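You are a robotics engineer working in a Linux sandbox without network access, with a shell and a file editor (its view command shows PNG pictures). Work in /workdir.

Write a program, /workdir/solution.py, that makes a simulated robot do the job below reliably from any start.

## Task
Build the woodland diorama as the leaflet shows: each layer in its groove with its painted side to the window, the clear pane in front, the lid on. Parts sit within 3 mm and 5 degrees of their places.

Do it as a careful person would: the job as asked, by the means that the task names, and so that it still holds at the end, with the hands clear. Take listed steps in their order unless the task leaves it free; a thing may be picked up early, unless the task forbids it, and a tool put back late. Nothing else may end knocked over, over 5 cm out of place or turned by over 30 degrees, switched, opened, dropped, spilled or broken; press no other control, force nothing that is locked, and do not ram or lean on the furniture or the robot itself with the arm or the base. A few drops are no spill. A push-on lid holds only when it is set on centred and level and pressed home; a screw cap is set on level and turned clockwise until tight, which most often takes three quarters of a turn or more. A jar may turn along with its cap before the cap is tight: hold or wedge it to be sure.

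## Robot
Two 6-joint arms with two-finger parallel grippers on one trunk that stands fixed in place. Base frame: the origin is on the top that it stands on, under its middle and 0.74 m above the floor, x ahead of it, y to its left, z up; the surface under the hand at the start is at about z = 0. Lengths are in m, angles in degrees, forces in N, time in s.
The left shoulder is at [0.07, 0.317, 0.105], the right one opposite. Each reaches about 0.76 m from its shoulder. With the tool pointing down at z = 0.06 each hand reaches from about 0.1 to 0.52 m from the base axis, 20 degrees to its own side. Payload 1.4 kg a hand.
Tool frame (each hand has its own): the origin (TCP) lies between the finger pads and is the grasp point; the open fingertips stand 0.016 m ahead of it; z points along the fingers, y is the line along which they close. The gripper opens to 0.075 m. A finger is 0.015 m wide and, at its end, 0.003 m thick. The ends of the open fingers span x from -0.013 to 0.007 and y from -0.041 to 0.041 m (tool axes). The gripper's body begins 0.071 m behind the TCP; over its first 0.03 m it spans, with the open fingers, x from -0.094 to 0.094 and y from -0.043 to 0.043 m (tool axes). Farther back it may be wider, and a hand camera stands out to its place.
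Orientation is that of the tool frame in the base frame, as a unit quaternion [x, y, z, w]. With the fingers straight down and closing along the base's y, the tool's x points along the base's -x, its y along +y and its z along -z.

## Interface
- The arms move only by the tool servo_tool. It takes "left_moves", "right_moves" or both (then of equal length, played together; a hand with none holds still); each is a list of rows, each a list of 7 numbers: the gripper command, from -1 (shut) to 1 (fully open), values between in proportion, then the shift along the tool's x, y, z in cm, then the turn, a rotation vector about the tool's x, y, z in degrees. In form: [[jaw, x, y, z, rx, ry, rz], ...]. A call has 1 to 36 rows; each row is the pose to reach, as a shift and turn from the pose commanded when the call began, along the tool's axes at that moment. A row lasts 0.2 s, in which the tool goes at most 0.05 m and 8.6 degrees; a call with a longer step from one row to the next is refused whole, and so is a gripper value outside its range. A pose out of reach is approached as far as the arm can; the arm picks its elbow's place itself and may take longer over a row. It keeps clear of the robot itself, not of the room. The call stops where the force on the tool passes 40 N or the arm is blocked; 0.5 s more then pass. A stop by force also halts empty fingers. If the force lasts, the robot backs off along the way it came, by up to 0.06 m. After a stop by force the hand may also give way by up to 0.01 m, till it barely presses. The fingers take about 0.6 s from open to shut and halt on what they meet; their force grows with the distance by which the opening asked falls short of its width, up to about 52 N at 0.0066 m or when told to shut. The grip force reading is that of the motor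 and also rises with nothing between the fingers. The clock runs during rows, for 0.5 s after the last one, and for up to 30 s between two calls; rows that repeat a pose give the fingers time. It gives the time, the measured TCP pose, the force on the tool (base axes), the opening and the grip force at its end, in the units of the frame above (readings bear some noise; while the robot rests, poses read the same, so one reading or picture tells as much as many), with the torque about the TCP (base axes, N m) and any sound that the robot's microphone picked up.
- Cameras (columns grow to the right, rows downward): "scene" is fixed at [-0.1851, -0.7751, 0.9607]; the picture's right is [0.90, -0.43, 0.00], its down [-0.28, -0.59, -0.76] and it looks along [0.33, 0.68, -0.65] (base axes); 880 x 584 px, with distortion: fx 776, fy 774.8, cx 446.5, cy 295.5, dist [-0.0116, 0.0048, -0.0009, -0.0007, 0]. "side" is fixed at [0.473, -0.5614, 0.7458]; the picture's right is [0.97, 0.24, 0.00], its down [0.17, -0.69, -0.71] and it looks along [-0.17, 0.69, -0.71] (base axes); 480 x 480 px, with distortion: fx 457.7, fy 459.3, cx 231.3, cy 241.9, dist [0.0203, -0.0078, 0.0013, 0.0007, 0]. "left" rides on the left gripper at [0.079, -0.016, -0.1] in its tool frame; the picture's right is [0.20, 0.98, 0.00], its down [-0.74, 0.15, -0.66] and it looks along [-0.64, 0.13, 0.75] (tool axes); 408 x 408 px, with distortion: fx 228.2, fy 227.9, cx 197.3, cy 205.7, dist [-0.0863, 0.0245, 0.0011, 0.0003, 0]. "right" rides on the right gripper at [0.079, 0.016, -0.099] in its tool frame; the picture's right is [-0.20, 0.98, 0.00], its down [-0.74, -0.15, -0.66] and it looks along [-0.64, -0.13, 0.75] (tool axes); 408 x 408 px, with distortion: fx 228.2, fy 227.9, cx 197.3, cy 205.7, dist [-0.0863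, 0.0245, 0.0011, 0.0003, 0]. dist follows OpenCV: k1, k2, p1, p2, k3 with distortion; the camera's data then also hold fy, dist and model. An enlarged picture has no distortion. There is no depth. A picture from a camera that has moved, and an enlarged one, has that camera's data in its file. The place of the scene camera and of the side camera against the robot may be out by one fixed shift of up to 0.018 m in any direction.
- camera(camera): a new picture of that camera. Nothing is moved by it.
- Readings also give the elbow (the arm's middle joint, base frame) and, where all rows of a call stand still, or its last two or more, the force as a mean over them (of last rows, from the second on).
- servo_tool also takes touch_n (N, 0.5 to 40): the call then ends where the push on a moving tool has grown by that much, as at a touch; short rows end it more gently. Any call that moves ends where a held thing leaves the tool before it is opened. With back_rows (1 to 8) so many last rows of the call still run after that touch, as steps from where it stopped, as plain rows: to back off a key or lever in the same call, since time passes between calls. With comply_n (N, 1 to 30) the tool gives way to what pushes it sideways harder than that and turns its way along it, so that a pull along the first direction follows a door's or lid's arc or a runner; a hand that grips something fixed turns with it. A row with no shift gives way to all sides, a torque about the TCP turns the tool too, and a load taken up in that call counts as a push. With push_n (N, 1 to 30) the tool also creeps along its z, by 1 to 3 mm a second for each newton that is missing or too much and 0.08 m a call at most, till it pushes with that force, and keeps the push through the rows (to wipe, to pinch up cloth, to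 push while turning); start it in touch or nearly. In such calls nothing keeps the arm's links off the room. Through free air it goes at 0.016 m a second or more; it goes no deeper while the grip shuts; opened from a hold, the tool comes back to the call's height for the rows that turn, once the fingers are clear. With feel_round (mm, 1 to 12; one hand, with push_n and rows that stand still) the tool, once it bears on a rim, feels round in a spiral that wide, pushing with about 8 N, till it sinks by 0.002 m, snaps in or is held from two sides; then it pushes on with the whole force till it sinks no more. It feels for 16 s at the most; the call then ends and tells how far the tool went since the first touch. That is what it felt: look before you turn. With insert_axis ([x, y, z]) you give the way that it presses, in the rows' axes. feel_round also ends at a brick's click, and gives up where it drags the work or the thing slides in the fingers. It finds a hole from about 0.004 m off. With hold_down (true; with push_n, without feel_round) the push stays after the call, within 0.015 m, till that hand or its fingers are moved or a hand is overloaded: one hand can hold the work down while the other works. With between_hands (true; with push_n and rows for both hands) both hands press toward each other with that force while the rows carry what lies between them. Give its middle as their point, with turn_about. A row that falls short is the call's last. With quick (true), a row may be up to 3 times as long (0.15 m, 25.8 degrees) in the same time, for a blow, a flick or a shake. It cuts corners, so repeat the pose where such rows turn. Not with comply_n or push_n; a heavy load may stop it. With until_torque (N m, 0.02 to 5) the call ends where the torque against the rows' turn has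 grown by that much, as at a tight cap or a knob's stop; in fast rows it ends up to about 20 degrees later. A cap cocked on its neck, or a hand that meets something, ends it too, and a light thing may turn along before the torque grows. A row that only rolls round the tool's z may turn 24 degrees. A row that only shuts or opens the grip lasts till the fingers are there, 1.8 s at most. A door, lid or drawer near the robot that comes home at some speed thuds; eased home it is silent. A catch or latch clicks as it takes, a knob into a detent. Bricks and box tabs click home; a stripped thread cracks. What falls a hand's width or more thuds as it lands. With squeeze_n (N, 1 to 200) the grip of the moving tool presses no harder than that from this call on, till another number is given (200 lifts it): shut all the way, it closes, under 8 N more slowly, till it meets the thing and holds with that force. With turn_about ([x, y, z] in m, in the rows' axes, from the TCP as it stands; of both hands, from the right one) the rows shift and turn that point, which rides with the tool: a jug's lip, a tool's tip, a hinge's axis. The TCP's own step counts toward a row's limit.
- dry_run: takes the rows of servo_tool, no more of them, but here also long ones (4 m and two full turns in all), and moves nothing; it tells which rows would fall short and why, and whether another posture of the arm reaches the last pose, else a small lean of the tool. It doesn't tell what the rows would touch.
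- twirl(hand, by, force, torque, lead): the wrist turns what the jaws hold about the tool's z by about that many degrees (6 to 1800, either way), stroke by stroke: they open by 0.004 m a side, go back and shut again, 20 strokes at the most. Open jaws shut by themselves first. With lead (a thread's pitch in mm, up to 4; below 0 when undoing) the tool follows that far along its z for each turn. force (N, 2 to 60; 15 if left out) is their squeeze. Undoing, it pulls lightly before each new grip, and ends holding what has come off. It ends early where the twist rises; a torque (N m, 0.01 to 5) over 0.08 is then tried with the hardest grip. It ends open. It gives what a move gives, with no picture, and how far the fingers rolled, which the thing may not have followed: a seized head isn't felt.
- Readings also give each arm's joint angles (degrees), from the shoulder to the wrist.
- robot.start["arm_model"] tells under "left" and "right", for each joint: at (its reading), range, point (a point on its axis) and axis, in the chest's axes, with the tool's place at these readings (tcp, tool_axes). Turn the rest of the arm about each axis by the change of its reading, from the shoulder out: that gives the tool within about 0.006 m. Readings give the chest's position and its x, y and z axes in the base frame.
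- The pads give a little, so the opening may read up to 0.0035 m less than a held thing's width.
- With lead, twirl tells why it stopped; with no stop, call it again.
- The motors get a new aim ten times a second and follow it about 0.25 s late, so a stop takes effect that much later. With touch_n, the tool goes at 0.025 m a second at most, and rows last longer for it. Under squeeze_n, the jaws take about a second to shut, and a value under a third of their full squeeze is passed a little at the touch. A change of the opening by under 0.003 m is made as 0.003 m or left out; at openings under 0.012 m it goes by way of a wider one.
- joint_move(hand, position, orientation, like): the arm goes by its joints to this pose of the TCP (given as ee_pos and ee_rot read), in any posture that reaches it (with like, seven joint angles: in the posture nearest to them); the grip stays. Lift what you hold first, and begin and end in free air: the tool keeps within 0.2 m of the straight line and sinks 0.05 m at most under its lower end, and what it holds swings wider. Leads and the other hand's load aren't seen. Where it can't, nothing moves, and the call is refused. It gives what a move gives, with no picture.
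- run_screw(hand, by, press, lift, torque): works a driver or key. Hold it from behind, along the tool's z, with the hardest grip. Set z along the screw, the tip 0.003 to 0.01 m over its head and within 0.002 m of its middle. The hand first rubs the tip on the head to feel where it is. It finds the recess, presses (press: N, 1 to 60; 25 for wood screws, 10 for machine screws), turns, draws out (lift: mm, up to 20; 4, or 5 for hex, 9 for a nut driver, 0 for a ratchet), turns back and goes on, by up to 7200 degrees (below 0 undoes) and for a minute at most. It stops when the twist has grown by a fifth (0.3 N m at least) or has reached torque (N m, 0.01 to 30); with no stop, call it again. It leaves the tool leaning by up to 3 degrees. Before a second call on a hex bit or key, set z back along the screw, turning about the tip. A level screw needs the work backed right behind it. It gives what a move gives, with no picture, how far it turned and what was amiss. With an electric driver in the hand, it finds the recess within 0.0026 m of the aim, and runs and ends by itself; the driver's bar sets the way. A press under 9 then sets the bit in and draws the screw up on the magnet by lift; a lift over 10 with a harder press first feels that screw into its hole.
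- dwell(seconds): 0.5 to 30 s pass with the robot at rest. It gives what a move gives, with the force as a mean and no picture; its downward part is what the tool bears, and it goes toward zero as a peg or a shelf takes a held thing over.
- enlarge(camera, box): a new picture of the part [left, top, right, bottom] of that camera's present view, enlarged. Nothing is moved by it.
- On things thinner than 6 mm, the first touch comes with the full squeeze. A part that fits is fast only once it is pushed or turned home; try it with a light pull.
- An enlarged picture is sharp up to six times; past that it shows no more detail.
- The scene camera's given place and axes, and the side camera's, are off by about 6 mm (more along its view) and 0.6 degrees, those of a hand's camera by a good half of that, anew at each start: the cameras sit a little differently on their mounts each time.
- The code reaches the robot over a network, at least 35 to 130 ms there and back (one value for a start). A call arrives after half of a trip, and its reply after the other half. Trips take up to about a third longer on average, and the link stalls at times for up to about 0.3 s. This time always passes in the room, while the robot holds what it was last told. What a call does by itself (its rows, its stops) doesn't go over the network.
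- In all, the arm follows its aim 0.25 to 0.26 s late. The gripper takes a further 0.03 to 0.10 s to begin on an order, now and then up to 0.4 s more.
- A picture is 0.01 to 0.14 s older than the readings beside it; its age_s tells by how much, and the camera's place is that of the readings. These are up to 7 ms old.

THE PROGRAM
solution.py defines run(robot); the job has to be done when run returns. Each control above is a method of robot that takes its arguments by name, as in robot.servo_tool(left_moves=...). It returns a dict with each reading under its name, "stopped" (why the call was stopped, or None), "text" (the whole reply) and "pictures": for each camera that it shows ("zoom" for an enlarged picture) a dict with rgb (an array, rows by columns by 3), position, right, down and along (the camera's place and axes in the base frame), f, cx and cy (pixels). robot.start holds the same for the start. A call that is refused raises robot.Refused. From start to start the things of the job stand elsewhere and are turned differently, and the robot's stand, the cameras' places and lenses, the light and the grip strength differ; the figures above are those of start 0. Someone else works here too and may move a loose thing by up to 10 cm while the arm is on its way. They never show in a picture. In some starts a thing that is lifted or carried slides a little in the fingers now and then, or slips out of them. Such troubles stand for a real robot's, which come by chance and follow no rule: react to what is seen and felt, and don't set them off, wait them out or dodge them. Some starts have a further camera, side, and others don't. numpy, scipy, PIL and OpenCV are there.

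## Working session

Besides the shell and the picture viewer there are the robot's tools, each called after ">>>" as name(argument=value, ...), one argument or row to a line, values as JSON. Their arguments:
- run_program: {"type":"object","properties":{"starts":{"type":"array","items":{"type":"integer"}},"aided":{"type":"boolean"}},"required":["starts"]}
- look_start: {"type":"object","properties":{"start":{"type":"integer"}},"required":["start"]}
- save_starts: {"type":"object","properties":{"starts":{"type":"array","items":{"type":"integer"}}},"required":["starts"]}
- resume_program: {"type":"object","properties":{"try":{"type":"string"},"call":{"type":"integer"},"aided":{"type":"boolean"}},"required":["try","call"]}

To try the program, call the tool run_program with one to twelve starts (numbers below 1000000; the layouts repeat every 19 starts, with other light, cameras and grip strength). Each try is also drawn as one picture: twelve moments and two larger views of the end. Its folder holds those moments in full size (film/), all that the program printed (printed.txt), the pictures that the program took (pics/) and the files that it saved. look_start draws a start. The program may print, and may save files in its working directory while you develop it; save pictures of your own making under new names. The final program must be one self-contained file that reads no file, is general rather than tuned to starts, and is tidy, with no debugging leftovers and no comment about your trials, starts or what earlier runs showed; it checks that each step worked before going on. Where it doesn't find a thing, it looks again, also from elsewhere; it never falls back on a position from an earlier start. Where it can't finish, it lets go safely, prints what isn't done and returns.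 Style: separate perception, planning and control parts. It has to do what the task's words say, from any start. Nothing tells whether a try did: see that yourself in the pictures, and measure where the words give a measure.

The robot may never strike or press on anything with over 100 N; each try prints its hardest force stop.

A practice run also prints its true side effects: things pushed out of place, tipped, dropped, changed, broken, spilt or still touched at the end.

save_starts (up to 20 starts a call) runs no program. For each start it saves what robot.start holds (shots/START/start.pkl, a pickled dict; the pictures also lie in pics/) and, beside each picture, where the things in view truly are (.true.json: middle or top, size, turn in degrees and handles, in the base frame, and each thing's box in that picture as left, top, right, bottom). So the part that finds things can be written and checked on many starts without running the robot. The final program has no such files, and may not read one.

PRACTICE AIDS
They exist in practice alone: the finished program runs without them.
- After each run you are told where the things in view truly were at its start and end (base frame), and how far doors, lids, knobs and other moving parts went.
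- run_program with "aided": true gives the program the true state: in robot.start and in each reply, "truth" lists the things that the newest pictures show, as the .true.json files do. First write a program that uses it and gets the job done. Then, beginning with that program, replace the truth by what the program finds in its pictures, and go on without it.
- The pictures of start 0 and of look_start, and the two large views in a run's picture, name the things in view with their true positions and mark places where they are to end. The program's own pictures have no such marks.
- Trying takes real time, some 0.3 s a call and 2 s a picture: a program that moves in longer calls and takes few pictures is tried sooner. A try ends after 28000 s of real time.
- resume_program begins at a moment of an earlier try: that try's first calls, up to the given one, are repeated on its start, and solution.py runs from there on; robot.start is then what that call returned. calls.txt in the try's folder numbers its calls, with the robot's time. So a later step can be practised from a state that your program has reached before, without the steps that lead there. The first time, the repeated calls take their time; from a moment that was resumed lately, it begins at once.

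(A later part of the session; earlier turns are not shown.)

```bash
cd /workdir && ls -la . src dev runs && wc -l src/*.py && cat build.sh
```

```text
.:
total 204
drwxr-xr-x 10 agent agent   4096 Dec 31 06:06 .
drwxr-xr-x 22 root  root    4096 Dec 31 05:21 ..
-rwxr-xr-x  1 agent agent    245 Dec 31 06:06 build.sh
drwxr-xr-x  3 agent agent   4096 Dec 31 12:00 dev
drwxr-xr-x  8 agent agent   4096 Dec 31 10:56 old
drwxr-xr-x  2 agent agent   4096 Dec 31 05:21 pics
drwxr-xr-x 79 agent agent   4096 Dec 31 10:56 runs
drwxr-xr-x 41 agent agent   4096 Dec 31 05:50 shots
-rw-r--r--  1 agent agent 138962 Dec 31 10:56 solution.py
drwxr-xr-x  2 agent agent   4096 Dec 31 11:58 src
drwxr-xr-x  3 agent agent   4096 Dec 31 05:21 start0
-rw-r--r--  1 agent agent  14658 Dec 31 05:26 truths.txt
drwxr-xr-x  2 agent agent   4096 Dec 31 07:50 v

dev:
total 16272
drwxr-xr-x  3 agent agent     4096 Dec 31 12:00 .
drwxr-xr-x 10 agent agent     4096 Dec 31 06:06 ..
-rwxr-xr-x  1 agent agent      215 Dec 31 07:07 around.sh
-rw-r--r--  1 agent agent     2088 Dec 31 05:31 ba0.py
-rw-r--r--  1 agent agent     4184 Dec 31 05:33 ba1.py
-rw-r--r--  1 agent agent     2439 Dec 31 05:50 ba2.py
-rw-r--r--  1 agent agent      189 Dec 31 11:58 brief.sh
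-rw-r--r--  1 agent agent     1477 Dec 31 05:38 cal0.py
-rw-r--r--  1 agent agent     1877 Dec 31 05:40 cal1.py
-rw-r--r--  1 agent agent    16177 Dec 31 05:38 cal_004_start12.pkl
-rw-r--r--  1 agent agent     6177 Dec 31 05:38 cal_004_start5.pkl
-rw-r--r--  1 agent agent  6171258 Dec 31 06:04 col.pkl
-rw-r--r--  1 agent agent     2498 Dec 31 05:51 col0.py
-rw-r--r--  1 agent agent     2601 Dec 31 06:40 common.py
-rw-r--r--  1 agent agent     6909 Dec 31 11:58 debug.py
-rw-r--r--  1 agent agent      752 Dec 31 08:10 drops.py
-rw-r--r--  1 agent agent      227 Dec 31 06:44 dry.sh
-rw-r--r--  1 agent agent     1308 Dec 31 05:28 ex1.py
-rw-r--r--  1 agent agent     1702 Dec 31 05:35 ex2.py
-rw-r--r--  1 agent agent     1731 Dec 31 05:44 ex3.py
-rw-r--r--  1 agent agent      293 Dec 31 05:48 ex4.py
-rw-r--r--  1 agent agent     1667 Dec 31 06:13 ex5.py
-rw-r--r--  1 agent agent      445 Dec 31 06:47 ex6.py
-rw-r--r--  1 agent agent     3488 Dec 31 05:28 exlib.py
-rw-r--r--  1 agent agent      277 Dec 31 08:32 fall.sh
drwxr-xr-x  2 agent agent     4096 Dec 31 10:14 fits
-rw-r--r--  1 agent agent     1714 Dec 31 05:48 grip1.py
-rw-r--r--  1 agent agent      808 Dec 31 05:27 kin0.py
-rw-r--r--  1 agent agent       69 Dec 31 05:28 mkex.sh
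-rw-r--r--  1 agent agent     1347 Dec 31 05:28 reach.py
-rw-r--r--  1 agent agent     1872 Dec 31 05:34 reach2.py
-rw-r--r--  1 agent agent       22 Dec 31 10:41 resume.txt
-rw-r--r--  1 agent agent      390 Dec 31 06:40 show.py
-rw-r--r--  1 agent agent      192 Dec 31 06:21 sub.py
-rw-r--r--  1 agent agent      763 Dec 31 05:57 t_balls.py
-rw-r--r--  1 agent agent      920 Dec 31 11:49 t_body.py
-rw-r--r--  1 agent agent      138 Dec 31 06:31 t_cam.py
-rw-r--r--  1 agent agent     1266 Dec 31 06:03 t_col.py
-rw-r--r--  1 agent agent      712 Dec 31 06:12 t_dead.py
-rw-r--r--  1 agent agent     2017 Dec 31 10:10 t_dry.py
-rw-r--r--  1 agent agent      853 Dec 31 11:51 t_dry2.py
-rw-r--r--  1 agent agent      602 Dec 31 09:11 t_fall.py
-rw-r--r--  1 agent agent      988 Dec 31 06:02 t_find.py
-rw-r--r--  1 agent agent     2685 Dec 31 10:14 t_hoist.py
-rw-r--r--  1 agent agent      403 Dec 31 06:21 t_jam.py
-rw-r--r--  1 agent agent      812 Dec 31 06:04 t_lag.py
-rw-r--r--  1 agent agent      961 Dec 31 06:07 t_leaf.py
-rw-r--r--  1 agent agent     1864 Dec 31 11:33 t_lid.py
-rw-r--r--  1 agent agent     1324 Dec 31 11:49 t_lift.py
-rw-r--r--  1 agent agent      393 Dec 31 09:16 t_loose.py
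-rw-r--r--  1 agent agent     1077 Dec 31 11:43 t_pane.py
-rw-r--r--  1 agent agent     1512 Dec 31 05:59 t_plan.py
-rw-r--r--  1 agent agent      709 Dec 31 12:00 t_r2.py
-rw-r--r--  1 agent agent      775 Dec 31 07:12 t_refit.py
-rw-r--r--  1 agent agent      724 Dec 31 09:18 t_rescue.py
-rw-r--r--  1 agent agent     1418 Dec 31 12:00 t_right.py
-rw-r--r--  1 agent agent     1034 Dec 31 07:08 t_tex.py
-rw-r--r--  1 agent agent      888 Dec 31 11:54 t_tip.py
-rw-r--r--  1 agent agent      720 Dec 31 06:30 t_wall.py
-rw-r--r--  1 agent agent     1155 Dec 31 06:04 t_wb.py
-rw-r--r--  1 agent agent     1469 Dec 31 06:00 t_why.py
-rw-r--r--  1 agent agent 10166848 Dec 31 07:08 tex.pkl
-rw-r--r--  1 agent agent      692 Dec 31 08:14 v_clue.py
-rw-r--r--  1 agent agent      548 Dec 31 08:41 v_fall.py
-rw-r--r--  1 agent agent      593 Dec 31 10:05 v_find.py
-rw-r--r--  1 agent agent     1015 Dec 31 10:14 v_flats.py
-rw-r--r--  1 agent agent      368 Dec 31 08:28 v_set.py
-rw-r--r--  1 agent agent      968 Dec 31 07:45 x1.py
-rw-r--r--  1 agent agent     1324 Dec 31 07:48 x2.py
-rw-r--r--  1 agent agent     2262 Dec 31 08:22 x3.py
-rw-r--r--  1 agent agent     1371 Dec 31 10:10 x4.py
-rw-r--r--  1 agent agent      590 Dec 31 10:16 x5.py
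-rw-r--r--  1 agent agent     1238 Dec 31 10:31 x6.py
-rw-r--r--  1 agent agent      971 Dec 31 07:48 xlib.py

runs:
total 316
drwxr-xr-x 79 agent agent 4096 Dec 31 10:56 .
drwxr-xr-x 10 agent agent 4096 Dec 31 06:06 ..
drwxr-xr-x  4 agent agent 4096 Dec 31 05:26 002_start12
drwxr-xr-x  4 agent agent 4096 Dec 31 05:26 002_start18
drwxr-xr-x  4 agent agent 4096 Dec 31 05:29 003_start3
drwxr-xr-x  4 agent agent 4096 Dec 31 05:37 004_start12
drwxr-xr-x  4 agent agent 4096 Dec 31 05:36 004_start5
drwxr-xr-x  4 agent agent 4096 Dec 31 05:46 005_start15
drwxr-xr-x  4 agent agent 4096 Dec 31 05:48 006_start7
drwxr-xr-x  4 agent agent 4096 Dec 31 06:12 008_start3
drwxr-xr-x  4 agent agent 4096 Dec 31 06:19 009_start12
drwxr-xr-x  4 agent agent 4096 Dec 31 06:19 009_start3
drwxr-xr-x  4 agent agent 4096 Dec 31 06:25 010_start2
drwxr-xr-x  4 agent agent 4096 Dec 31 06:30 010_start3
drwxr-xr-x  4 agent agent 4096 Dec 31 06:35 011_start0
drwxr-xr-x  4 agent agent 4096 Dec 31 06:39 011_start2
drwxr-xr-x  3 agent agent 4096 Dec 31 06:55 012_start2
drwxr-xr-x  4 agent agent 4096 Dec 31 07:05 013_start100
drwxr-xr-x  4 agent agent 4096 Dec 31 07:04 013_start101
drwxr-xr-x  4 agent agent 4096 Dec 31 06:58 013_start102
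drwxr-xr-x  4 agent agent 4096 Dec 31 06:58 013_start103
drwxr-xr-x  4 agent agent 4096 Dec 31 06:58 013_start104
drwxr-xr-x  4 agent agent 4096 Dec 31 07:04 013_start105
drwxr-xr-x  4 agent agent 4096 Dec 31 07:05 013_start95
drwxr-xr-x  4 agent agent 4096 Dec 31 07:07 013_start96
drwxr-xr-x  4 agent agent 4096 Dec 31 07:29 014_start106
drwxr-xr-x  4 agent agent 4096 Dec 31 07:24 014_start107
drwxr-xr-x  4 agent agent 4096 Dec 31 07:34 014_start108
drwxr-xr-x  4 agent agent 4096 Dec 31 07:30 014_start109
drwxr-xr-x  4 agent agent 4096 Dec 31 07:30 014_start110
drwxr-xr-x  4 agent agent 4096 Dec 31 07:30 014_start111
drwxr-xr-x  4 agent agent 4096 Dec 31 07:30 014_start112
drwxr-xr-x  4 agent agent 4096 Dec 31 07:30 014_start113
drwxr-xr-x  4 agent agent 4096 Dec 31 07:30 014_start116
drwxr-xr-x  4 agent agent 4096 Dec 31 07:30 014_start117
drwxr-xr-x  4 agent agent 4096 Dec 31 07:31 014_start121
drwxr-xr-x  4 agent agent 4096 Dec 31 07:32 014_start123
drwxr-xr-x  4 agent agent 4096 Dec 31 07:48 015_start16
drwxr-xr-x  4 agent agent 4096 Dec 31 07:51 016_start16
drwxr-xr-x  4 agent agent 4096 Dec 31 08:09 017_start1
drwxr-xr-x  4 agent agent 4096 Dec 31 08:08 017_start11
drwxr-xr-x  4 agent agent 4096 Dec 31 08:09 017_start13
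drwxr-xr-x  4 agent agent 4096 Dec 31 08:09 017_start18
drwxr-xr-x  4 agent agent 4096 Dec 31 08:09 017_start5
drwxr-xr-x  4 agent agent 4096 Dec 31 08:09 017_start8
drwxr-xr-x  4 agent agent 4096 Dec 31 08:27 018_start0
drwxr-xr-x  4 agent agent 4096 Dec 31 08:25 018_start1
drwxr-xr-x  4 agent agent 4096 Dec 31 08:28 018_start10
drwxr-xr-x  4 agent agent 4096 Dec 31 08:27 018_start12
drwxr-xr-x  4 agent agent 4096 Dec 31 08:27 018_start14
drwxr-xr-x  4 agent agent 4096 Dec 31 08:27 018_start17
drwxr-xr-x  4 agent agent 4096 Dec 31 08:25 018_start2
drwxr-xr-x  4 agent agent 4096 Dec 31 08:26 018_start3
drwxr-xr-x  4 agent agent 4096 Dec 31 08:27 018_start5
drwxr-xr-x  4 agent agent 4096 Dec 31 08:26 018_start6
drwxr-xr-x  4 agent agent 4096 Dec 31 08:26 018_start7
drwxr-xr-x  4 agent agent 4096 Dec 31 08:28 018_start9
drwxr-xr-x  4 agent agent 4096 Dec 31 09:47 019_start0
drwxr-xr-x  4 agent agent 4096 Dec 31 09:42 019_start1
drwxr-xr-x  4 agent agent 4096 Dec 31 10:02 019_start2
drwxr-xr-x  4 agent agent 4096 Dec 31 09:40 019_start3
drwxr-xr-x  4 agent agent 4096 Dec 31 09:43 019_start5
drwxr-xr-x  4 agent agent 4096 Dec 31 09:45 019_start6
drwxr-xr-x  4 agent agent 4096 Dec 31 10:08 020_start0
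drwxr-xr-x  4 agent agent 4096 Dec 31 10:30 021_start121
drwxr-xr-x  4 agent agent 4096 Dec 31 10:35 022_start5
drwxr-xr-x  4 agent agent 4096 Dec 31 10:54 023_start5
drwxr-xr-x  4 agent agent 4096 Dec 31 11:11 024_start190
drwxr-xr-x  4 agent agent 4096 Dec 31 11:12 024_start191
drwxr-xr-x  4 agent agent 4096 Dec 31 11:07 024_start192
drwxr-xr-x  4 agent agent 4096 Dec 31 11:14 024_start193
drwxr-xr-x  4 agent agent 4096 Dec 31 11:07 024_start195
drwxr-xr-x  4 agent agent 4096 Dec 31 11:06 024_start196
drwxr-xr-x  4 agent agent 4096 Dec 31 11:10 024_start197
drwxr-xr-x  4 agent agent 4096 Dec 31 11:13 024_start198
drwxr-xr-x  4 agent agent 4096 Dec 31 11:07 024_start199
drwxr-xr-x  4 agent agent 4096 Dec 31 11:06 024_start200
drwxr-xr-x  4 agent agent 4096 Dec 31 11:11 024_start201
drwxr-xr-x  4 agent agent 4096 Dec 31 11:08 024_start202

src:
total 172
drwxr-xr-x  2 agent agent  4096 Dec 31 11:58 .
drwxr-xr-x 10 agent agent  4096 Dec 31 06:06 ..
-rw-r--r--  1 agent agent  3993 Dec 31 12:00 a_geometry.py
-rw-r--r--  1 agent agent  6041 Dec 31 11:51 b_kin.py
-rw-r--r--  1 agent agent 11420 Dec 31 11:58 c_kit.py
-rw-r--r--  1 agent agent  4461 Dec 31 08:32 d_view.py
-rw-r--r--  1 agent agent 13565 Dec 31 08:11 e_edges.py
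-rw-r--r--  1 agent agent 13341 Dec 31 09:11 e_fallen.py
-rw-r--r--  1 agent agent  8382 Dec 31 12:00 f_world.py
-rw-r--r--  1 agent agent  7182 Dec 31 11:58 g_eyes.py
-rw-r--r--  1 agent agent 24252 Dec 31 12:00 h_plan.py
-rw-r--r--  1 agent agent 11470 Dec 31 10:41 h_rescue.py
-rw-r--r--  1 agent agent  2745 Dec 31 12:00 h_upright.py
-rw-r--r--  1 agent agent  6232 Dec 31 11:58 i_arms.py
-rw-r--r--  1 agent agent  9215 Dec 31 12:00 j_scout.py
-rw-r--r--  1 agent agent 10469 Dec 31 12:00 k_hands.py
-rw-r--r--  1 agent agent  4793 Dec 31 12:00 l_job.py
   127 src/a_geometry.py
   107 src/b_kin.py
   189 src/c_kit.py
    83 src/d_view.py
   241 src/e_edges.py
   209 src/e_fallen.py
   184 src/f_world.py
   131 src/g_eyes.py
   444 src/h_plan.py
   193 src/h_rescue.py
    55 src/h_upright.py
   113 src/i_arms.py
   174 src/j_scout.py
   210 src/k_hands.py
   124 src/l_job.py
  2584 total
#!/bin/sh
# build.sh [debug]: concatenates src/*.py into solution.py
cd /workdir; cat src/*.py > solution.py
if [ "$1" = debug ]; then cat dev/debug.py $2 >> solution.py; fi
python3 -c "import ast;ast.parse(open('/workdir/solution.py').read())"
```

```bash
cd /workdir && cat src/a_*.py src/b_*.py src/c_*.py
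```

```text
"""Builds the woodland diorama: seven painted layers and a clear pane go into the grooves
of a case, back to front, and the lid goes on top.

Perception fits models of the kit to pictures, and one Kalman filter holds both where the
things are and how the arms and cameras differ from their readings. Planning picks a hand,
a grip and collision-free paths. Control carries them out and checks each step.
"""

import copy
from collections import namedtuple
from contextlib import contextmanager, suppress
from functools import lru_cache
from itertools import combinations, product

import cv2
import numpy as np
from scipy.optimize import linear_sum_assignment
from scipy.spatial import ConvexHull, cKDTree
from scipy.spatial.transform import Rotation


class Trouble(Exception):
    """A step did not work."""


class NoWay(Trouble):
    """A step could not be planned."""


class Hopeless(Exception):
    """Trying again would not help."""


# ======================================================================
# Geometry. Poses are 4x4 matrices, or stacks of them; lengths are in m,
# angles in degrees.
# ======================================================================

UP = np.array([0.0, 0.0, 1.0])
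RANDOM = np.random.default_rng(0)


def unit(v):
    v = np.asarray(v, float)
    return v / (np.linalg.norm(v, axis=-1, keepdims=True) + 1e-15)


def both(value):
    return -value, value


def pose(position=(0, 0, 0), rotation=np.eye(3)):
    stack = np.broadcast_shapes(np.shape(position)[:-1], np.shape(rotation)[:-2])
    matrix = np.zeros(stack + (4, 4))
    matrix[..., :3, :3], matrix[..., :3, 3], matrix[..., 3, 3] = rotation, position, 1
    return matrix


def shift(x=0.0, y=0.0, z=0.0):
    return pose(np.stack(np.broadcast_arrays(x, y, z), -1))


def turn(axis, degrees):
    c, s = np.cos(np.radians(degrees)), np.sin(np.radians(degrees))
    i, j = {"x": (1, 2), "y": (2, 0), "z": (0, 1)}[axis]
    matrix = np.zeros(np.shape(c) + (4, 4)) + np.eye(4)
    matrix[..., i, i] = matrix[..., j, j] = c
    matrix[..., i, j], matrix[..., j, i] = -s, s
    return matrix


def inverse(matrix):
    return np.linalg.inv(matrix)


def apply(matrix, points):
    points = np.asarray(points, float)
    offset = matrix[..., :3, 3] if points.ndim == 1 else matrix[..., None, :3, 3]
    return points @ np.swapaxes(matrix[..., :3, :3], -1, -2) + offset


def twist_to_pose(twist):
    """A twist is a shift (m) followed by a rotation vector (rad)."""
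    return pose(twist[:3], cv2.Rodrigues(np.array(twist[3:], float))[0])


def pose_to_twist(matrix):
    return np.concatenate([matrix[..., :3, 3], Rotation.from_matrix(matrix[..., :3, :3]).as_rotvec()], -1)


def spread(millimetres, degrees):
    """Standard deviations of a twist."""
    return np.r_[np.ones(3) * millimetres / 1000, np.radians(np.ones(3) * degrees)]


def gap(a, b):
    """Distance and angle between two poses."""
    twist = pose_to_twist(inverse(a) @ b)
    return np.linalg.norm(twist[..., :3], axis=-1), np.degrees(np.linalg.norm(twist[..., 3:], axis=-1))


def blend(a, b, share):
    return a @ twist_to_pose(share * pose_to_twist(inverse(a) @ b))


def subdivided(poses, count=4):
    """Poses along the straight lines from the first of some poses through the others."""
    return np.array([blend(a, b, (k + 1) / count) for a, b in zip(poses, poses[1:]) for k in range(count)])


def on_table(x, y, yaw, z=0.0):
    return shift(x, y, z) @ turn("z", yaw)


def heading(matrix):
    return np.degrees(np.arctan2(matrix[1, 0], matrix[0, 0]))


def ball_row(start, end, radius):
    """Overlapping balls, each as x, y, z and radius, from one point to another."""
    count = int(np.ceil(np.linalg.norm(np.subtract(end, start)) / (1.3 * radius))) + 1
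    return np.c_[np.linspace(start, end, count), np.full(count, radius)]


def move_balls(matrix, balls):
    centres = apply(matrix, balls[:, :3])
    return np.concatenate([centres, np.broadcast_to(balls[:, 3:], centres.shape[:-1] + (1,))], -1)


# ======================================================================
# The arms. Joints: swivel, shoulder, elbow, wrist pitch, yaw and roll.
# ======================================================================

HANDS = ("left", "right")
OTHER = {"left": "right", "right": "left"}
SIDE = {"left": 1, "right": -1}
ARM_FOOT = {hand: np.array([0.06, SIDE[hand] * 0.3, 0.105]) for hand in HANDS}
SHOULDER_OUT, UPPER_ARM, FOREARM, FOREARM_RISE, WRIST_LINK = 0.02, 0.264, 0.245, 0.06, 0.074
WRIST_IN_TOOL = np.array([-0.044, 0.0, -0.1663])
LINKS = (shift(x=SHOULDER_OUT), shift(z=UPPER_ARM), shift(x=FOREARM, z=FOREARM_RISE), shift(x=WRIST_LINK),
         turn("y", 90) @ pose(-WRIST_IN_TOOL))
JOINT_LOW = np.array([-148.0, -88, 2, -88, -88, -118])
JOINT_HIGH = np.array([148.0, 118, 175, 88, 88, 118])
FULL_OPENING, FINGERTIP, PINCH = 0.075, 0.016, 0.008


def arm_frames(hand, joints):
    """Poses of the shoulder, the elbow, the wrist's two bends and the tool."""
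    q = np.moveaxis(np.asarray(joints, float), -1, 0)
    shoulder = pose(ARM_FOOT[hand]) @ turn("z", q[0]) @ LINKS[0] @ turn("y", q[1])
    elbow = shoulder @ LINKS[1] @ turn("y", q[2] - 90)
    pitch = elbow @ LINKS[2] @ turn("y", q[3])
    yaw = pitch @ LINKS[3] @ turn("z", q[4])
    return shoulder, elbow, pitch, yaw, yaw @ turn("x", q[5]) @ LINKS[4]


def tool_pose(hand, joints):
    return arm_frames(hand, joints)[-1]


def solve_joints(hand, tool):
    """Joint angles for a tool pose, whatever their limits; beyond its length the arm is stretched."""
    x, y, z = np.moveaxis(apply(tool, WRIST_IN_TOOL) - ARM_FOOT[hand], -1, 0)
    swivel = np.degrees(np.arctan2(y, x))
    local = turn("z", -swivel) @ tool
    pitch = np.arctan2(-local[..., 2, 2], local[..., 0, 2])
    yaw = np.degrees(np.arcsin(local[..., 1, 2].clip(-1, 1)))
    rest = turn("z", -yaw) @ turn("y", -np.degrees(pitch)) @ local
    roll = np.degrees(np.arctan2(rest[..., 2, 1], rest[..., 1, 1]))
    out, height = np.hypot(x, y) - SHOULDER_OUT - WRIST_LINK * np.cos(pitch), z + WRIST_LINK * np.sin(pitch)
    span, fore = np.hypot(out, height), np.hypot(FOREARM, FOREARM_RISE)
    at_shoulder = np.arccos(np.clip((UPPER_ARM ** 2 + span ** 2 - fore ** 2) / (2 * UPPER_ARM * span), -1, 1))
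    at_elbow = np.arccos(np.clip((UPPER_ARM ** 2 + fore ** 2 - span ** 2) / (2 * UPPER_ARM * fore), -1, 1))
    shoulder = np.degrees(np.arctan2(out, height) - at_shoulder)
    elbow = 180 + np.degrees(np.arctan2(FOREARM_RISE, FOREARM) - at_elbow)
    return np.stack([swivel, shoulder, elbow, np.degrees(pitch) - shoulder - elbow + 90, yaw, roll], -1)


def joint_margin(joints):
    """Degrees left to the nearest joint limit or singular posture."""
    shoulder, fore, wrist = np.moveaxis(np.radians(np.cumsum(joints[..., 1:4], -1)), -1, 0)
    wrist_out = (SHOULDER_OUT + UPPER_ARM * np.sin(shoulder) + FOREARM * np.sin(fore)
                 - FOREARM_RISE * np.cos(fore) + WRIST_LINK * np.sin(wrist))
    singular = np.min([joints[..., 2] - 28, 80 - np.abs(joints[..., 4]), (wrist_out - 0.06) * 300], 0)
    return np.minimum(np.minimum(joints - JOINT_LOW, JOINT_HIGH - joints).min(-1), singular)


def gravity_torques(hand, joints):
    """Roughly what the arm's weight puts on each joint, in N m."""
    frames = arm_frames(hand, joints)
    centres = (0, 0, 0.13), (0.12, 0, 0.055), (0.06, 0, 0.05), (0.04, 0, 0), (-0.04, 0, -0.09)
    weights = 12.0, 9.0, 4.5, 4.0, 7.0
    moments = [weight * apply(frame, centre) for weight, frame, centre in zip(weights, frames, centres)]
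    torques = np.zeros(np.shape(joints))
    for joint, (link, axis) in enumerate([(0, 1), (1, 1), (2, 1), (3, 2), (3, 0)], 1):
        lever = sum(moments[joint - 1:]) - sum(weights[joint - 1:]) * frames[link][..., :3, 3]
        torques[..., joint] = lever[..., 0] * frames[link][..., 1, axis] - lever[..., 1] * frames[link][..., 0, axis]
    return torques


def finger_balls(opening):
    """The fingers are wedges: z, their extent in x, and their thickness."""
    sections = [(0.0145, -0.006, 0.004, 0.003), (0.01, -0.011, 0.005, 0.004), (0.004, -0.016, 0.005, 0.005),
                (-0.004, -0.023, 0.006, 0.007), (-0.012, -0.03, 0.006, 0.009), (-0.021, -0.039, 0.007, 0.013),
                (-0.032, -0.052, 0.009, 0.019), (-0.046, -0.074, 0.012, 0.026), (-0.064, -0.096, 0.014, 0.032)]
    return np.concatenate([
        ball_row((low + size / 2, y, z), (high - size / 2, y, z), size / 2)
        for z, low, high, size in sections for y in both((opening + size) / 2)])


@lru_cache(maxsize=64)
def gripper_balls(hand, opening):
    camera = (0.088, -SIDE[hand] * 0.018, -0.11)
    return np.concatenate(
        [finger_balls(opening), ball_row((-0.044, 0, -0.11), (-0.044, 0, -0.17), 0.039),
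         ball_row((-0.082, -0.02, -0.1), (-0.082, 0.02, -0.1), 0.02),
         ball_row((-0.01, 0, -0.11), camera, 0.016), ball_row(camera, camera, 0.027)]
        + [ball_row((-0.085, y, -0.082), (0.001, y, -0.082), 0.018) for y in (-0.034, 0, 0.034)])


FOOT_BALLS, FOOT_PLATE = ball_row((0, 0, -0.07), (0, 0, 0), 0.062), np.array([0.04, 0.102, 0.02])
LINK_BALLS = (np.r_[ball_row((0, 0, 0), (0, 0, 0.21), 0.045), [(0, 0, UPPER_ARM, 0.06)]],
              np.r_[[(0.05, 0, 0.05, 0.058)], ball_row((0.1, 0, FOREARM_RISE), (FOREARM, 0, FOREARM_RISE), 0.044)],
              np.array([(0.03, 0, 0.03, 0.045), (WRIST_LINK, 0, 0.065, 0.045)]))
POLE_BALLS = np.concatenate([ball_row((0, 0, 0.02), (0, 0, 0.08), 0.06), ball_row((-0.01, 0, 0.1), (-0.16, 0, 0.53), 0.035),
                             ball_row((-0.16, 0, 0.58), (-0.1, 0, 0.66), 0.08)])


def arm_balls(hand, joints, carried):
    """Balls round the foot and upper arm, round the forearm and wrist, and what the tool carries."""
    frames = arm_frames(hand, joints)
    upper, fore, wrist = (move_balls(frame, balls) for frame, balls in zip(frames, LINK_BALLS))
    foot = move_balls(pose(ARM_FOOT[hand]) + 0 * frames[0], FOOT_BALLS)
    return np.concatenate([foot, upper], -2), np.concatenate([fore, wrist], -2), move_balls(frames[-1], carried)


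# ======================================================================
# The kit. A thing's x runs along the layers, y from the window to the
# back, z up from its underside.
# ======================================================================

# Materials. BACKGROUND may have any colour, and stands for tinted glass too. SCENERY is
# fine fretwork: it may hide things, and has no known edges.
(BACKGROUND, SCENERY, GLASS, DARK_WOOD, PALE_WOOD, PLYWOOD, FLOOR, BOARD, PAPER,
 BLUE, PURPLE, TEAL, GREEN, YELLOW, RED, BLACK, COPPER, ANY_PAINT) = range(18)

# The leaflet's order, from the back groove to the front one. The pane has a copper band on top.
LAYERS = {"blue layer": BLUE, "purple layer": PURPLE, "teal layer": TEAL, "green layer": GREEN,
          "yellow layer": YELLOW, "red layer": RED, "black layer": BLACK, "clear pane": COPPER}

GROOVE_PITCH, GROOVE_HALF, RIB_FACE, WALL_INSIDE, WALL_OUTSIDE = 0.02, 0.0026, 0.0598, 0.0659, 0.0738
END_INSIDE, END_OUTSIDE, CASE_FLOOR, GROOVE_BOTTOM, CASE_RIM, POST_TOP = 0.08, 0.0858, 0.02, 0.0215, 0.103, 0.123
LAYER_HALF, LAYER_HEIGHT, LAYER_FACE, BAND_BOTTOM = 0.065, 0.1, 0.002, 0.088
BOARD_TOP, HOLDER_TOP = 0.008, 0.028
SLOTS = {"rack": (np.arange(6) - 2.5) * 0.045, "board": np.array([-0.122, -0.08])}
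LID_SKIRT, LID_HEIGHT, KNOB_MIDDLE, KNOB_RADIUS = 0.025, 0.0309, 0.045, 0.013
LID_ON_BOARD = shift(y=0.042, z=BOARD_TOP)

# Where each part belongs in the case, in the order of the work.
SEATS = {name: shift(y=(3.5 - k) * GROOVE_PITCH, z=GROOVE_BOTTOM) for k, name in enumerate(LAYERS)}
SEATS["lid"] = shift(z=GROOVE_BOTTOM + LAYER_HEIGHT - LID_SKIRT)
EITHER_WAY_ROUND = ("clear pane", "lid")

# The lower rim of each layer's window, as x and z in mm, and the boxes (x, x, z, z) that fretwork fills.
SKYLINES = {PURPLE: [(-54, 45.5), (-37, 60), (-22, 48), (-7, 56), (14, 43), (31, 50), (54, 41.5)],
            TEAL: [(-54, 30), (-36, 30), (0, 38), (28, 39.5), (54, 34.5)],
            GREEN: [(-54, 21), (-5, 24), (54, 19)], YELLOW: [(-54, 20), (-10, 17), (54, 17)],
            RED: [(-54, 14.5), (54, 14.5)], BLACK: [(-54, 12.5), (54, 12.5)], ANY_PAINT: [(-54, 12), (54, 12)]}
FRETWORK = {GREEN: [(-50, -9, 20, 61), (28, 53, 19, 57)], YELLOW: [(-12, 54, 15, 33)], RED: [(-47, -2, 14, 36)],
            BLACK: [(-54, -38, 12, 74), (-38, 44, 64, 74), (44, 54, 12, 74)], ANY_PAINT: [(-54, 54, 12, 74)]}
MOON, MOON_RADIUS = np.array([0.0235, 0.0615]), 0.007

# back is the material of the face toward +y, if that differs.
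Solid = namedtuple("Solid", "corners material back", defaults=[None])


def corners(xs, ys, zs):
    return np.array(list(product(xs, ys, zs)), float)


def prism(outline, axis, ends):
    return np.array([np.insert(np.array(point, float), axis, end) for point in outline for end in ends])


def circle(radius):
    angles = np.radians(np.arange(0, 360, 30))
    return radius * np.c_[np.cos(angles), np.sin(angles)]


def block(xs, ys, zs):
    """An obstacle: the pose of its middle and its half sizes."""
    points = corners(xs, ys, zs)
    return pose(points.mean(0)), np.ptp(points, axis=0) / 2


class Model:
    """How a thing looks (convex solids, with marks along their edges) and the blocks that it fills."""

    def __init__(self, solids, blocks, spacing=0.008, lowest_mark=-1.0):
        self.solids, self.blocks = solids, blocks
        everything = np.concatenate([solid.corners for solid in solids])
        self.bounds = corners(*zip(everything.min(0), everything.max(0)))
        self.feet = apply(blocks[0][0], corners(*map(both, blocks[0][1])))[::2]
        self.middle, self.radius = self.bounds.mean(0), np.linalg.norm(np.ptp(everything, axis=0)) / 2
        self.planes = [np.unique(ConvexHull(solid.corners).equations.round(8) + 0.0, axis=0) for solid in solids]
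        self.materials = [np.where(planes[:, 1] > 0.99, solid.back or solid.material, solid.material)
                          for solid, planes in zip(solids, self.planes)]
        marks = []
        for solid, planes in zip(solids, self.planes):
            touching = (np.abs(solid.corners @ planes[:, :3].T + planes[:, 3]) < 1e-6).astype(int)
            for a, b in solid.corners[np.argwhere(np.triu(touching @ touching.T, 1) >= 2)]:
                count = int(np.linalg.norm(b - a) / spacing + 0.8) * (solid.material > SCENERY)
                marks += [np.r_[a + (b - a) * (k + 0.5) / count, unit(b - a)] for k in range(count)]
        marks = np.array([mark for mark in marks if mark[2] > lowest_mark])
        marks = marks[np.unique((marks[:, :3] / 0.0005).round(), axis=0, return_index=True)[1]]
        self.points, self.tangents = marks[:, :3], marks[:, 3:]

    def first_hit(self, eye, rays):
        """The multiple of each ray at which it meets the thing (infinite if it misses), and the material."""
        depth, material = np.full(len(rays), np.inf), np.full(len(rays), BACKGROUND)
        near = np.nonzero(np.linalg.norm(np.cross(unit(rays), self.middle - eye), axis=1) < self.radius)[0]
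        rays = rays[near].T
        for planes, kinds in zip(self.planes, self.materials) if len(near) else ():
            slope = planes[:, :3] @ rays + 1e-12
            cut = -(planes[:, :3] @ eye + planes[:, 3])[:, None] / slope
            entries = np.where(slope < 0, cut, 0)
            entry = entries.max(0)
            hit = (entry < np.where(slope > 0, cut, np.inf).min(0)) & (entry < depth[near])
            depth[near[hit]], material[near[hit]] = entry[hit], kinds[entries[:, hit].argmax(0)]
        return depth, material


def case_model():
    low, front, back = 0.01, (-END_INSIDE, -END_OUTSIDE), (END_INSIDE, END_OUTSIDE)
    solids = [Solid(corners(both(0.08), both(0.092), (0, 0.0192)), DARK_WOOD),
              Solid(corners(both(RIB_FACE), both(END_INSIDE), (low, CASE_FLOOR)), FLOOR),
              Solid(corners(both(WALL_INSIDE), back, (low, CASE_RIM)), DARK_WOOD),
              Solid(corners(both(WALL_INSIDE), front, (low, 0.03)), DARK_WOOD),
              Solid(corners(both(WALL_INSIDE), front, (0.095, CASE_RIM)), DARK_WOOD),
              Solid(corners(both(RIB_FACE), (-0.084, -0.082), (0.029, 0.096)), BACKGROUND)]
    blocks = [block(both(0.08), both(0.092), (0, CASE_FLOOR)),
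              block(both(WALL_OUTSIDE), front, (0, CASE_RIM)), block(both(WALL_OUTSIDE), back, (0, CASE_RIM))]
    for side in both(1):
        wall, rib = (side * WALL_INSIDE, side * WALL_OUTSIDE), (side * RIB_FACE, side * WALL_INSIDE)
        skin, shoulder = side * (RIB_FACE + 0.0001), CASE_RIM - 0.0047
        solids += [Solid(corners(wall, both(END_OUTSIDE), (low, CASE_RIM)), DARK_WOOD),
                   Solid(corners((side * 0.0558, wall[0]), front, (low, CASE_RIM)), DARK_WOOD)]
        blocks.append(block((rib[0], wall[1]), both(END_OUTSIDE), (0, CASE_RIM)))
        for middle in np.arange(-4, 5) * GROOVE_PITCH:
            wide, narrow = (np.clip(middle + np.array(both(half)), -END_INSIDE, END_INSIDE)
                            for half in (GROOVE_PITCH / 2 - GROOVE_HALF, 0.0051))
            # A rib is pale, but its flanks lie in the groove's shadow.
            solids += [Solid(corners((rib[0], skin), wide, (CASE_FLOOR, shoulder)), PALE_WOOD),
                       Solid(corners((skin, rib[1]), wide, (CASE_FLOOR, shoulder)), DARK_WOOD),
                       Solid(np.r_[corners(rib, wide, [shoulder]), corners(rib, narrow, [CASE_RIM])], PALE_WOOD)]
        for end in both(1):
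            post = (end * 0.0778, end * END_OUTSIDE)
            tip = corners((side * 0.0662, side * 0.071), (end * 0.078, end * 0.0828), [POST_TOP])
            solids.append(Solid(np.r_[corners(wall, post, (CASE_RIM, 0.1155)), tip], DARK_WOOD))
            blocks.append(block(wall, post, (0, POST_TOP)))
    return Model(solids, blocks, lowest_mark=0.002)


def layer_model(paint):
    faces, inner, bar = both(LAYER_FACE), 0.054, 0.074
    blocks = [block(both(LAYER_HALF), faces, (0, LAYER_HEIGHT))]
    if paint == COPPER:
        return Model([Solid(corners(both(LAYER_HALF), faces, (BAND_BOTTOM, LAYER_HEIGHT)), paint)], blocks, 0.002)
    foot = 0.008 if paint in SKYLINES else LAYER_HEIGHT
    outlines = [[(side * x, z) for side in both(1) for x, z in ((0.062, 0), (LAYER_HALF, 0.003), (LAYER_HALF, foot))]]
    if paint in SKYLINES:
        skyline = np.array(SKYLINES[paint]) / 1000
        outlines += [product(both(LAYER_HALF), (bar, LAYER_HEIGHT))]
        outlines += [product((side * inner, side * LAYER_HALF), (foot, bar)) for side in both(1)]
        outlines += [(a, b, (a[0], foot), (b[0], foot)) for a, b in zip(skyline, skyline[1:])]
        extras = [Solid(corners(box[:2], faces, box[2:]), SCENERY) for box in np.array(FRETWORK.get(paint, [])) / 1000]
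    else:
        extras = [Solid(prism(MOON + circle(MOON_RADIUS), 1, (-LAYER_FACE - 0.0001, 0)), PAPER)]
    return Model([Solid(prism(outline, 1, faces), paint, PLYWOOD) for outline in outlines] + extras, blocks, 0.004)


def stand_model(slots):
    holders = [Solid(corners(both(0.035), (y + side * GROOVE_HALF, y + side * 0.0086), (BOARD_TOP, HOLDER_TOP)),
                     PALE_WOOD) for y in slots for side in both(1)]
    blocks = [block(both(0.035), (y - 0.0086, y + 0.0086), (0, HOLDER_TOP)) for y in slots]
    return Model([Solid(corners(both(0.1), both(0.14), (0, BOARD_TOP)), BOARD)] + holders,
                 [block(both(0.1), both(0.14), (0, BOARD_TOP))] + blocks, lowest_mark=0.006)


def lid_model():
    top = LID_SKIRT, LID_HEIGHT
    solids = [Solid(corners(both(0.061), both(0.0103), top), DARK_WOOD),
              Solid(corners(both(0.061), both(0.077), (0.0265, 0.0275)), BACKGROUND),
              Solid(prism(circle(KNOB_RADIUS), 2, (LID_HEIGHT, 0.055)), SCENERY)]
    for side in both(1):
        solids += [Solid(corners((side * 0.06, side * 0.079), both(0.091), top), DARK_WOOD),
                   Solid(corners(both(0.079), (side * 0.076, side * 0.091), top), DARK_WOOD),
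                   Solid(corners((side * 0.075, side * 0.079), both(0.091), (0, LID_SKIRT)), DARK_WOOD),
                   Solid(corners(both(0.079), (side * 0.087, side * 0.091), (0, LID_SKIRT)), DARK_WOOD)]
    blocks = [block(both(0.079), both(0.091), (0, LID_HEIGHT)), block(both(0.012), both(0.012), (LID_HEIGHT, 0.055))]
    return Model(solids, blocks, 0.005)


def leaflet_model():
    """A sloping sheet on an easel; the wall stands right behind it."""
    sheet = shift(y=-0.0965) @ turn("x", -27)
    middle, half = block(both(0.215), (0, 0.2), (0, 0.3))
    blocks = [(sheet @ middle, half), block(both(0.215), (0.03, 0.1), (0, 0.265))]
    return Model([Solid(apply(sheet, corners(both(0.21), (0, 0.001), (0, 0.297))), PAPER)], blocks)


MODELS = {"case": case_model(), "lid": lid_model(), "leaflet": leaflet_model(),
          **{name: stand_model(slots) for name, slots in SLOTS.items()},
          **{name: layer_model(paint) for name, paint in LAYERS.items()}}

# The faint edges of the pane's glass are only looked for when it has fallen.
FALLEN_MODELS = {**MODELS, "clear pane": Model(
    MODELS["clear pane"].solids + [Solid(corners(both(LAYER_HALF), both(LAYER_FACE), (0, BAND_BOTTOM)), GLASS)],
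    MODELS["clear pane"].blocks, 0.004)}

# Stand-ins for the layers in the slots, until their paints are known.
UNKNOWN_LAYERS = {(stand, slot): shift(y=y, z=BOARD_TOP) for stand in SLOTS for slot, y in enumerate(SLOTS[stand])}
MODELS.update(dict.fromkeys(UNKNOWN_LAYERS, layer_model(ANY_PAINT)))
```

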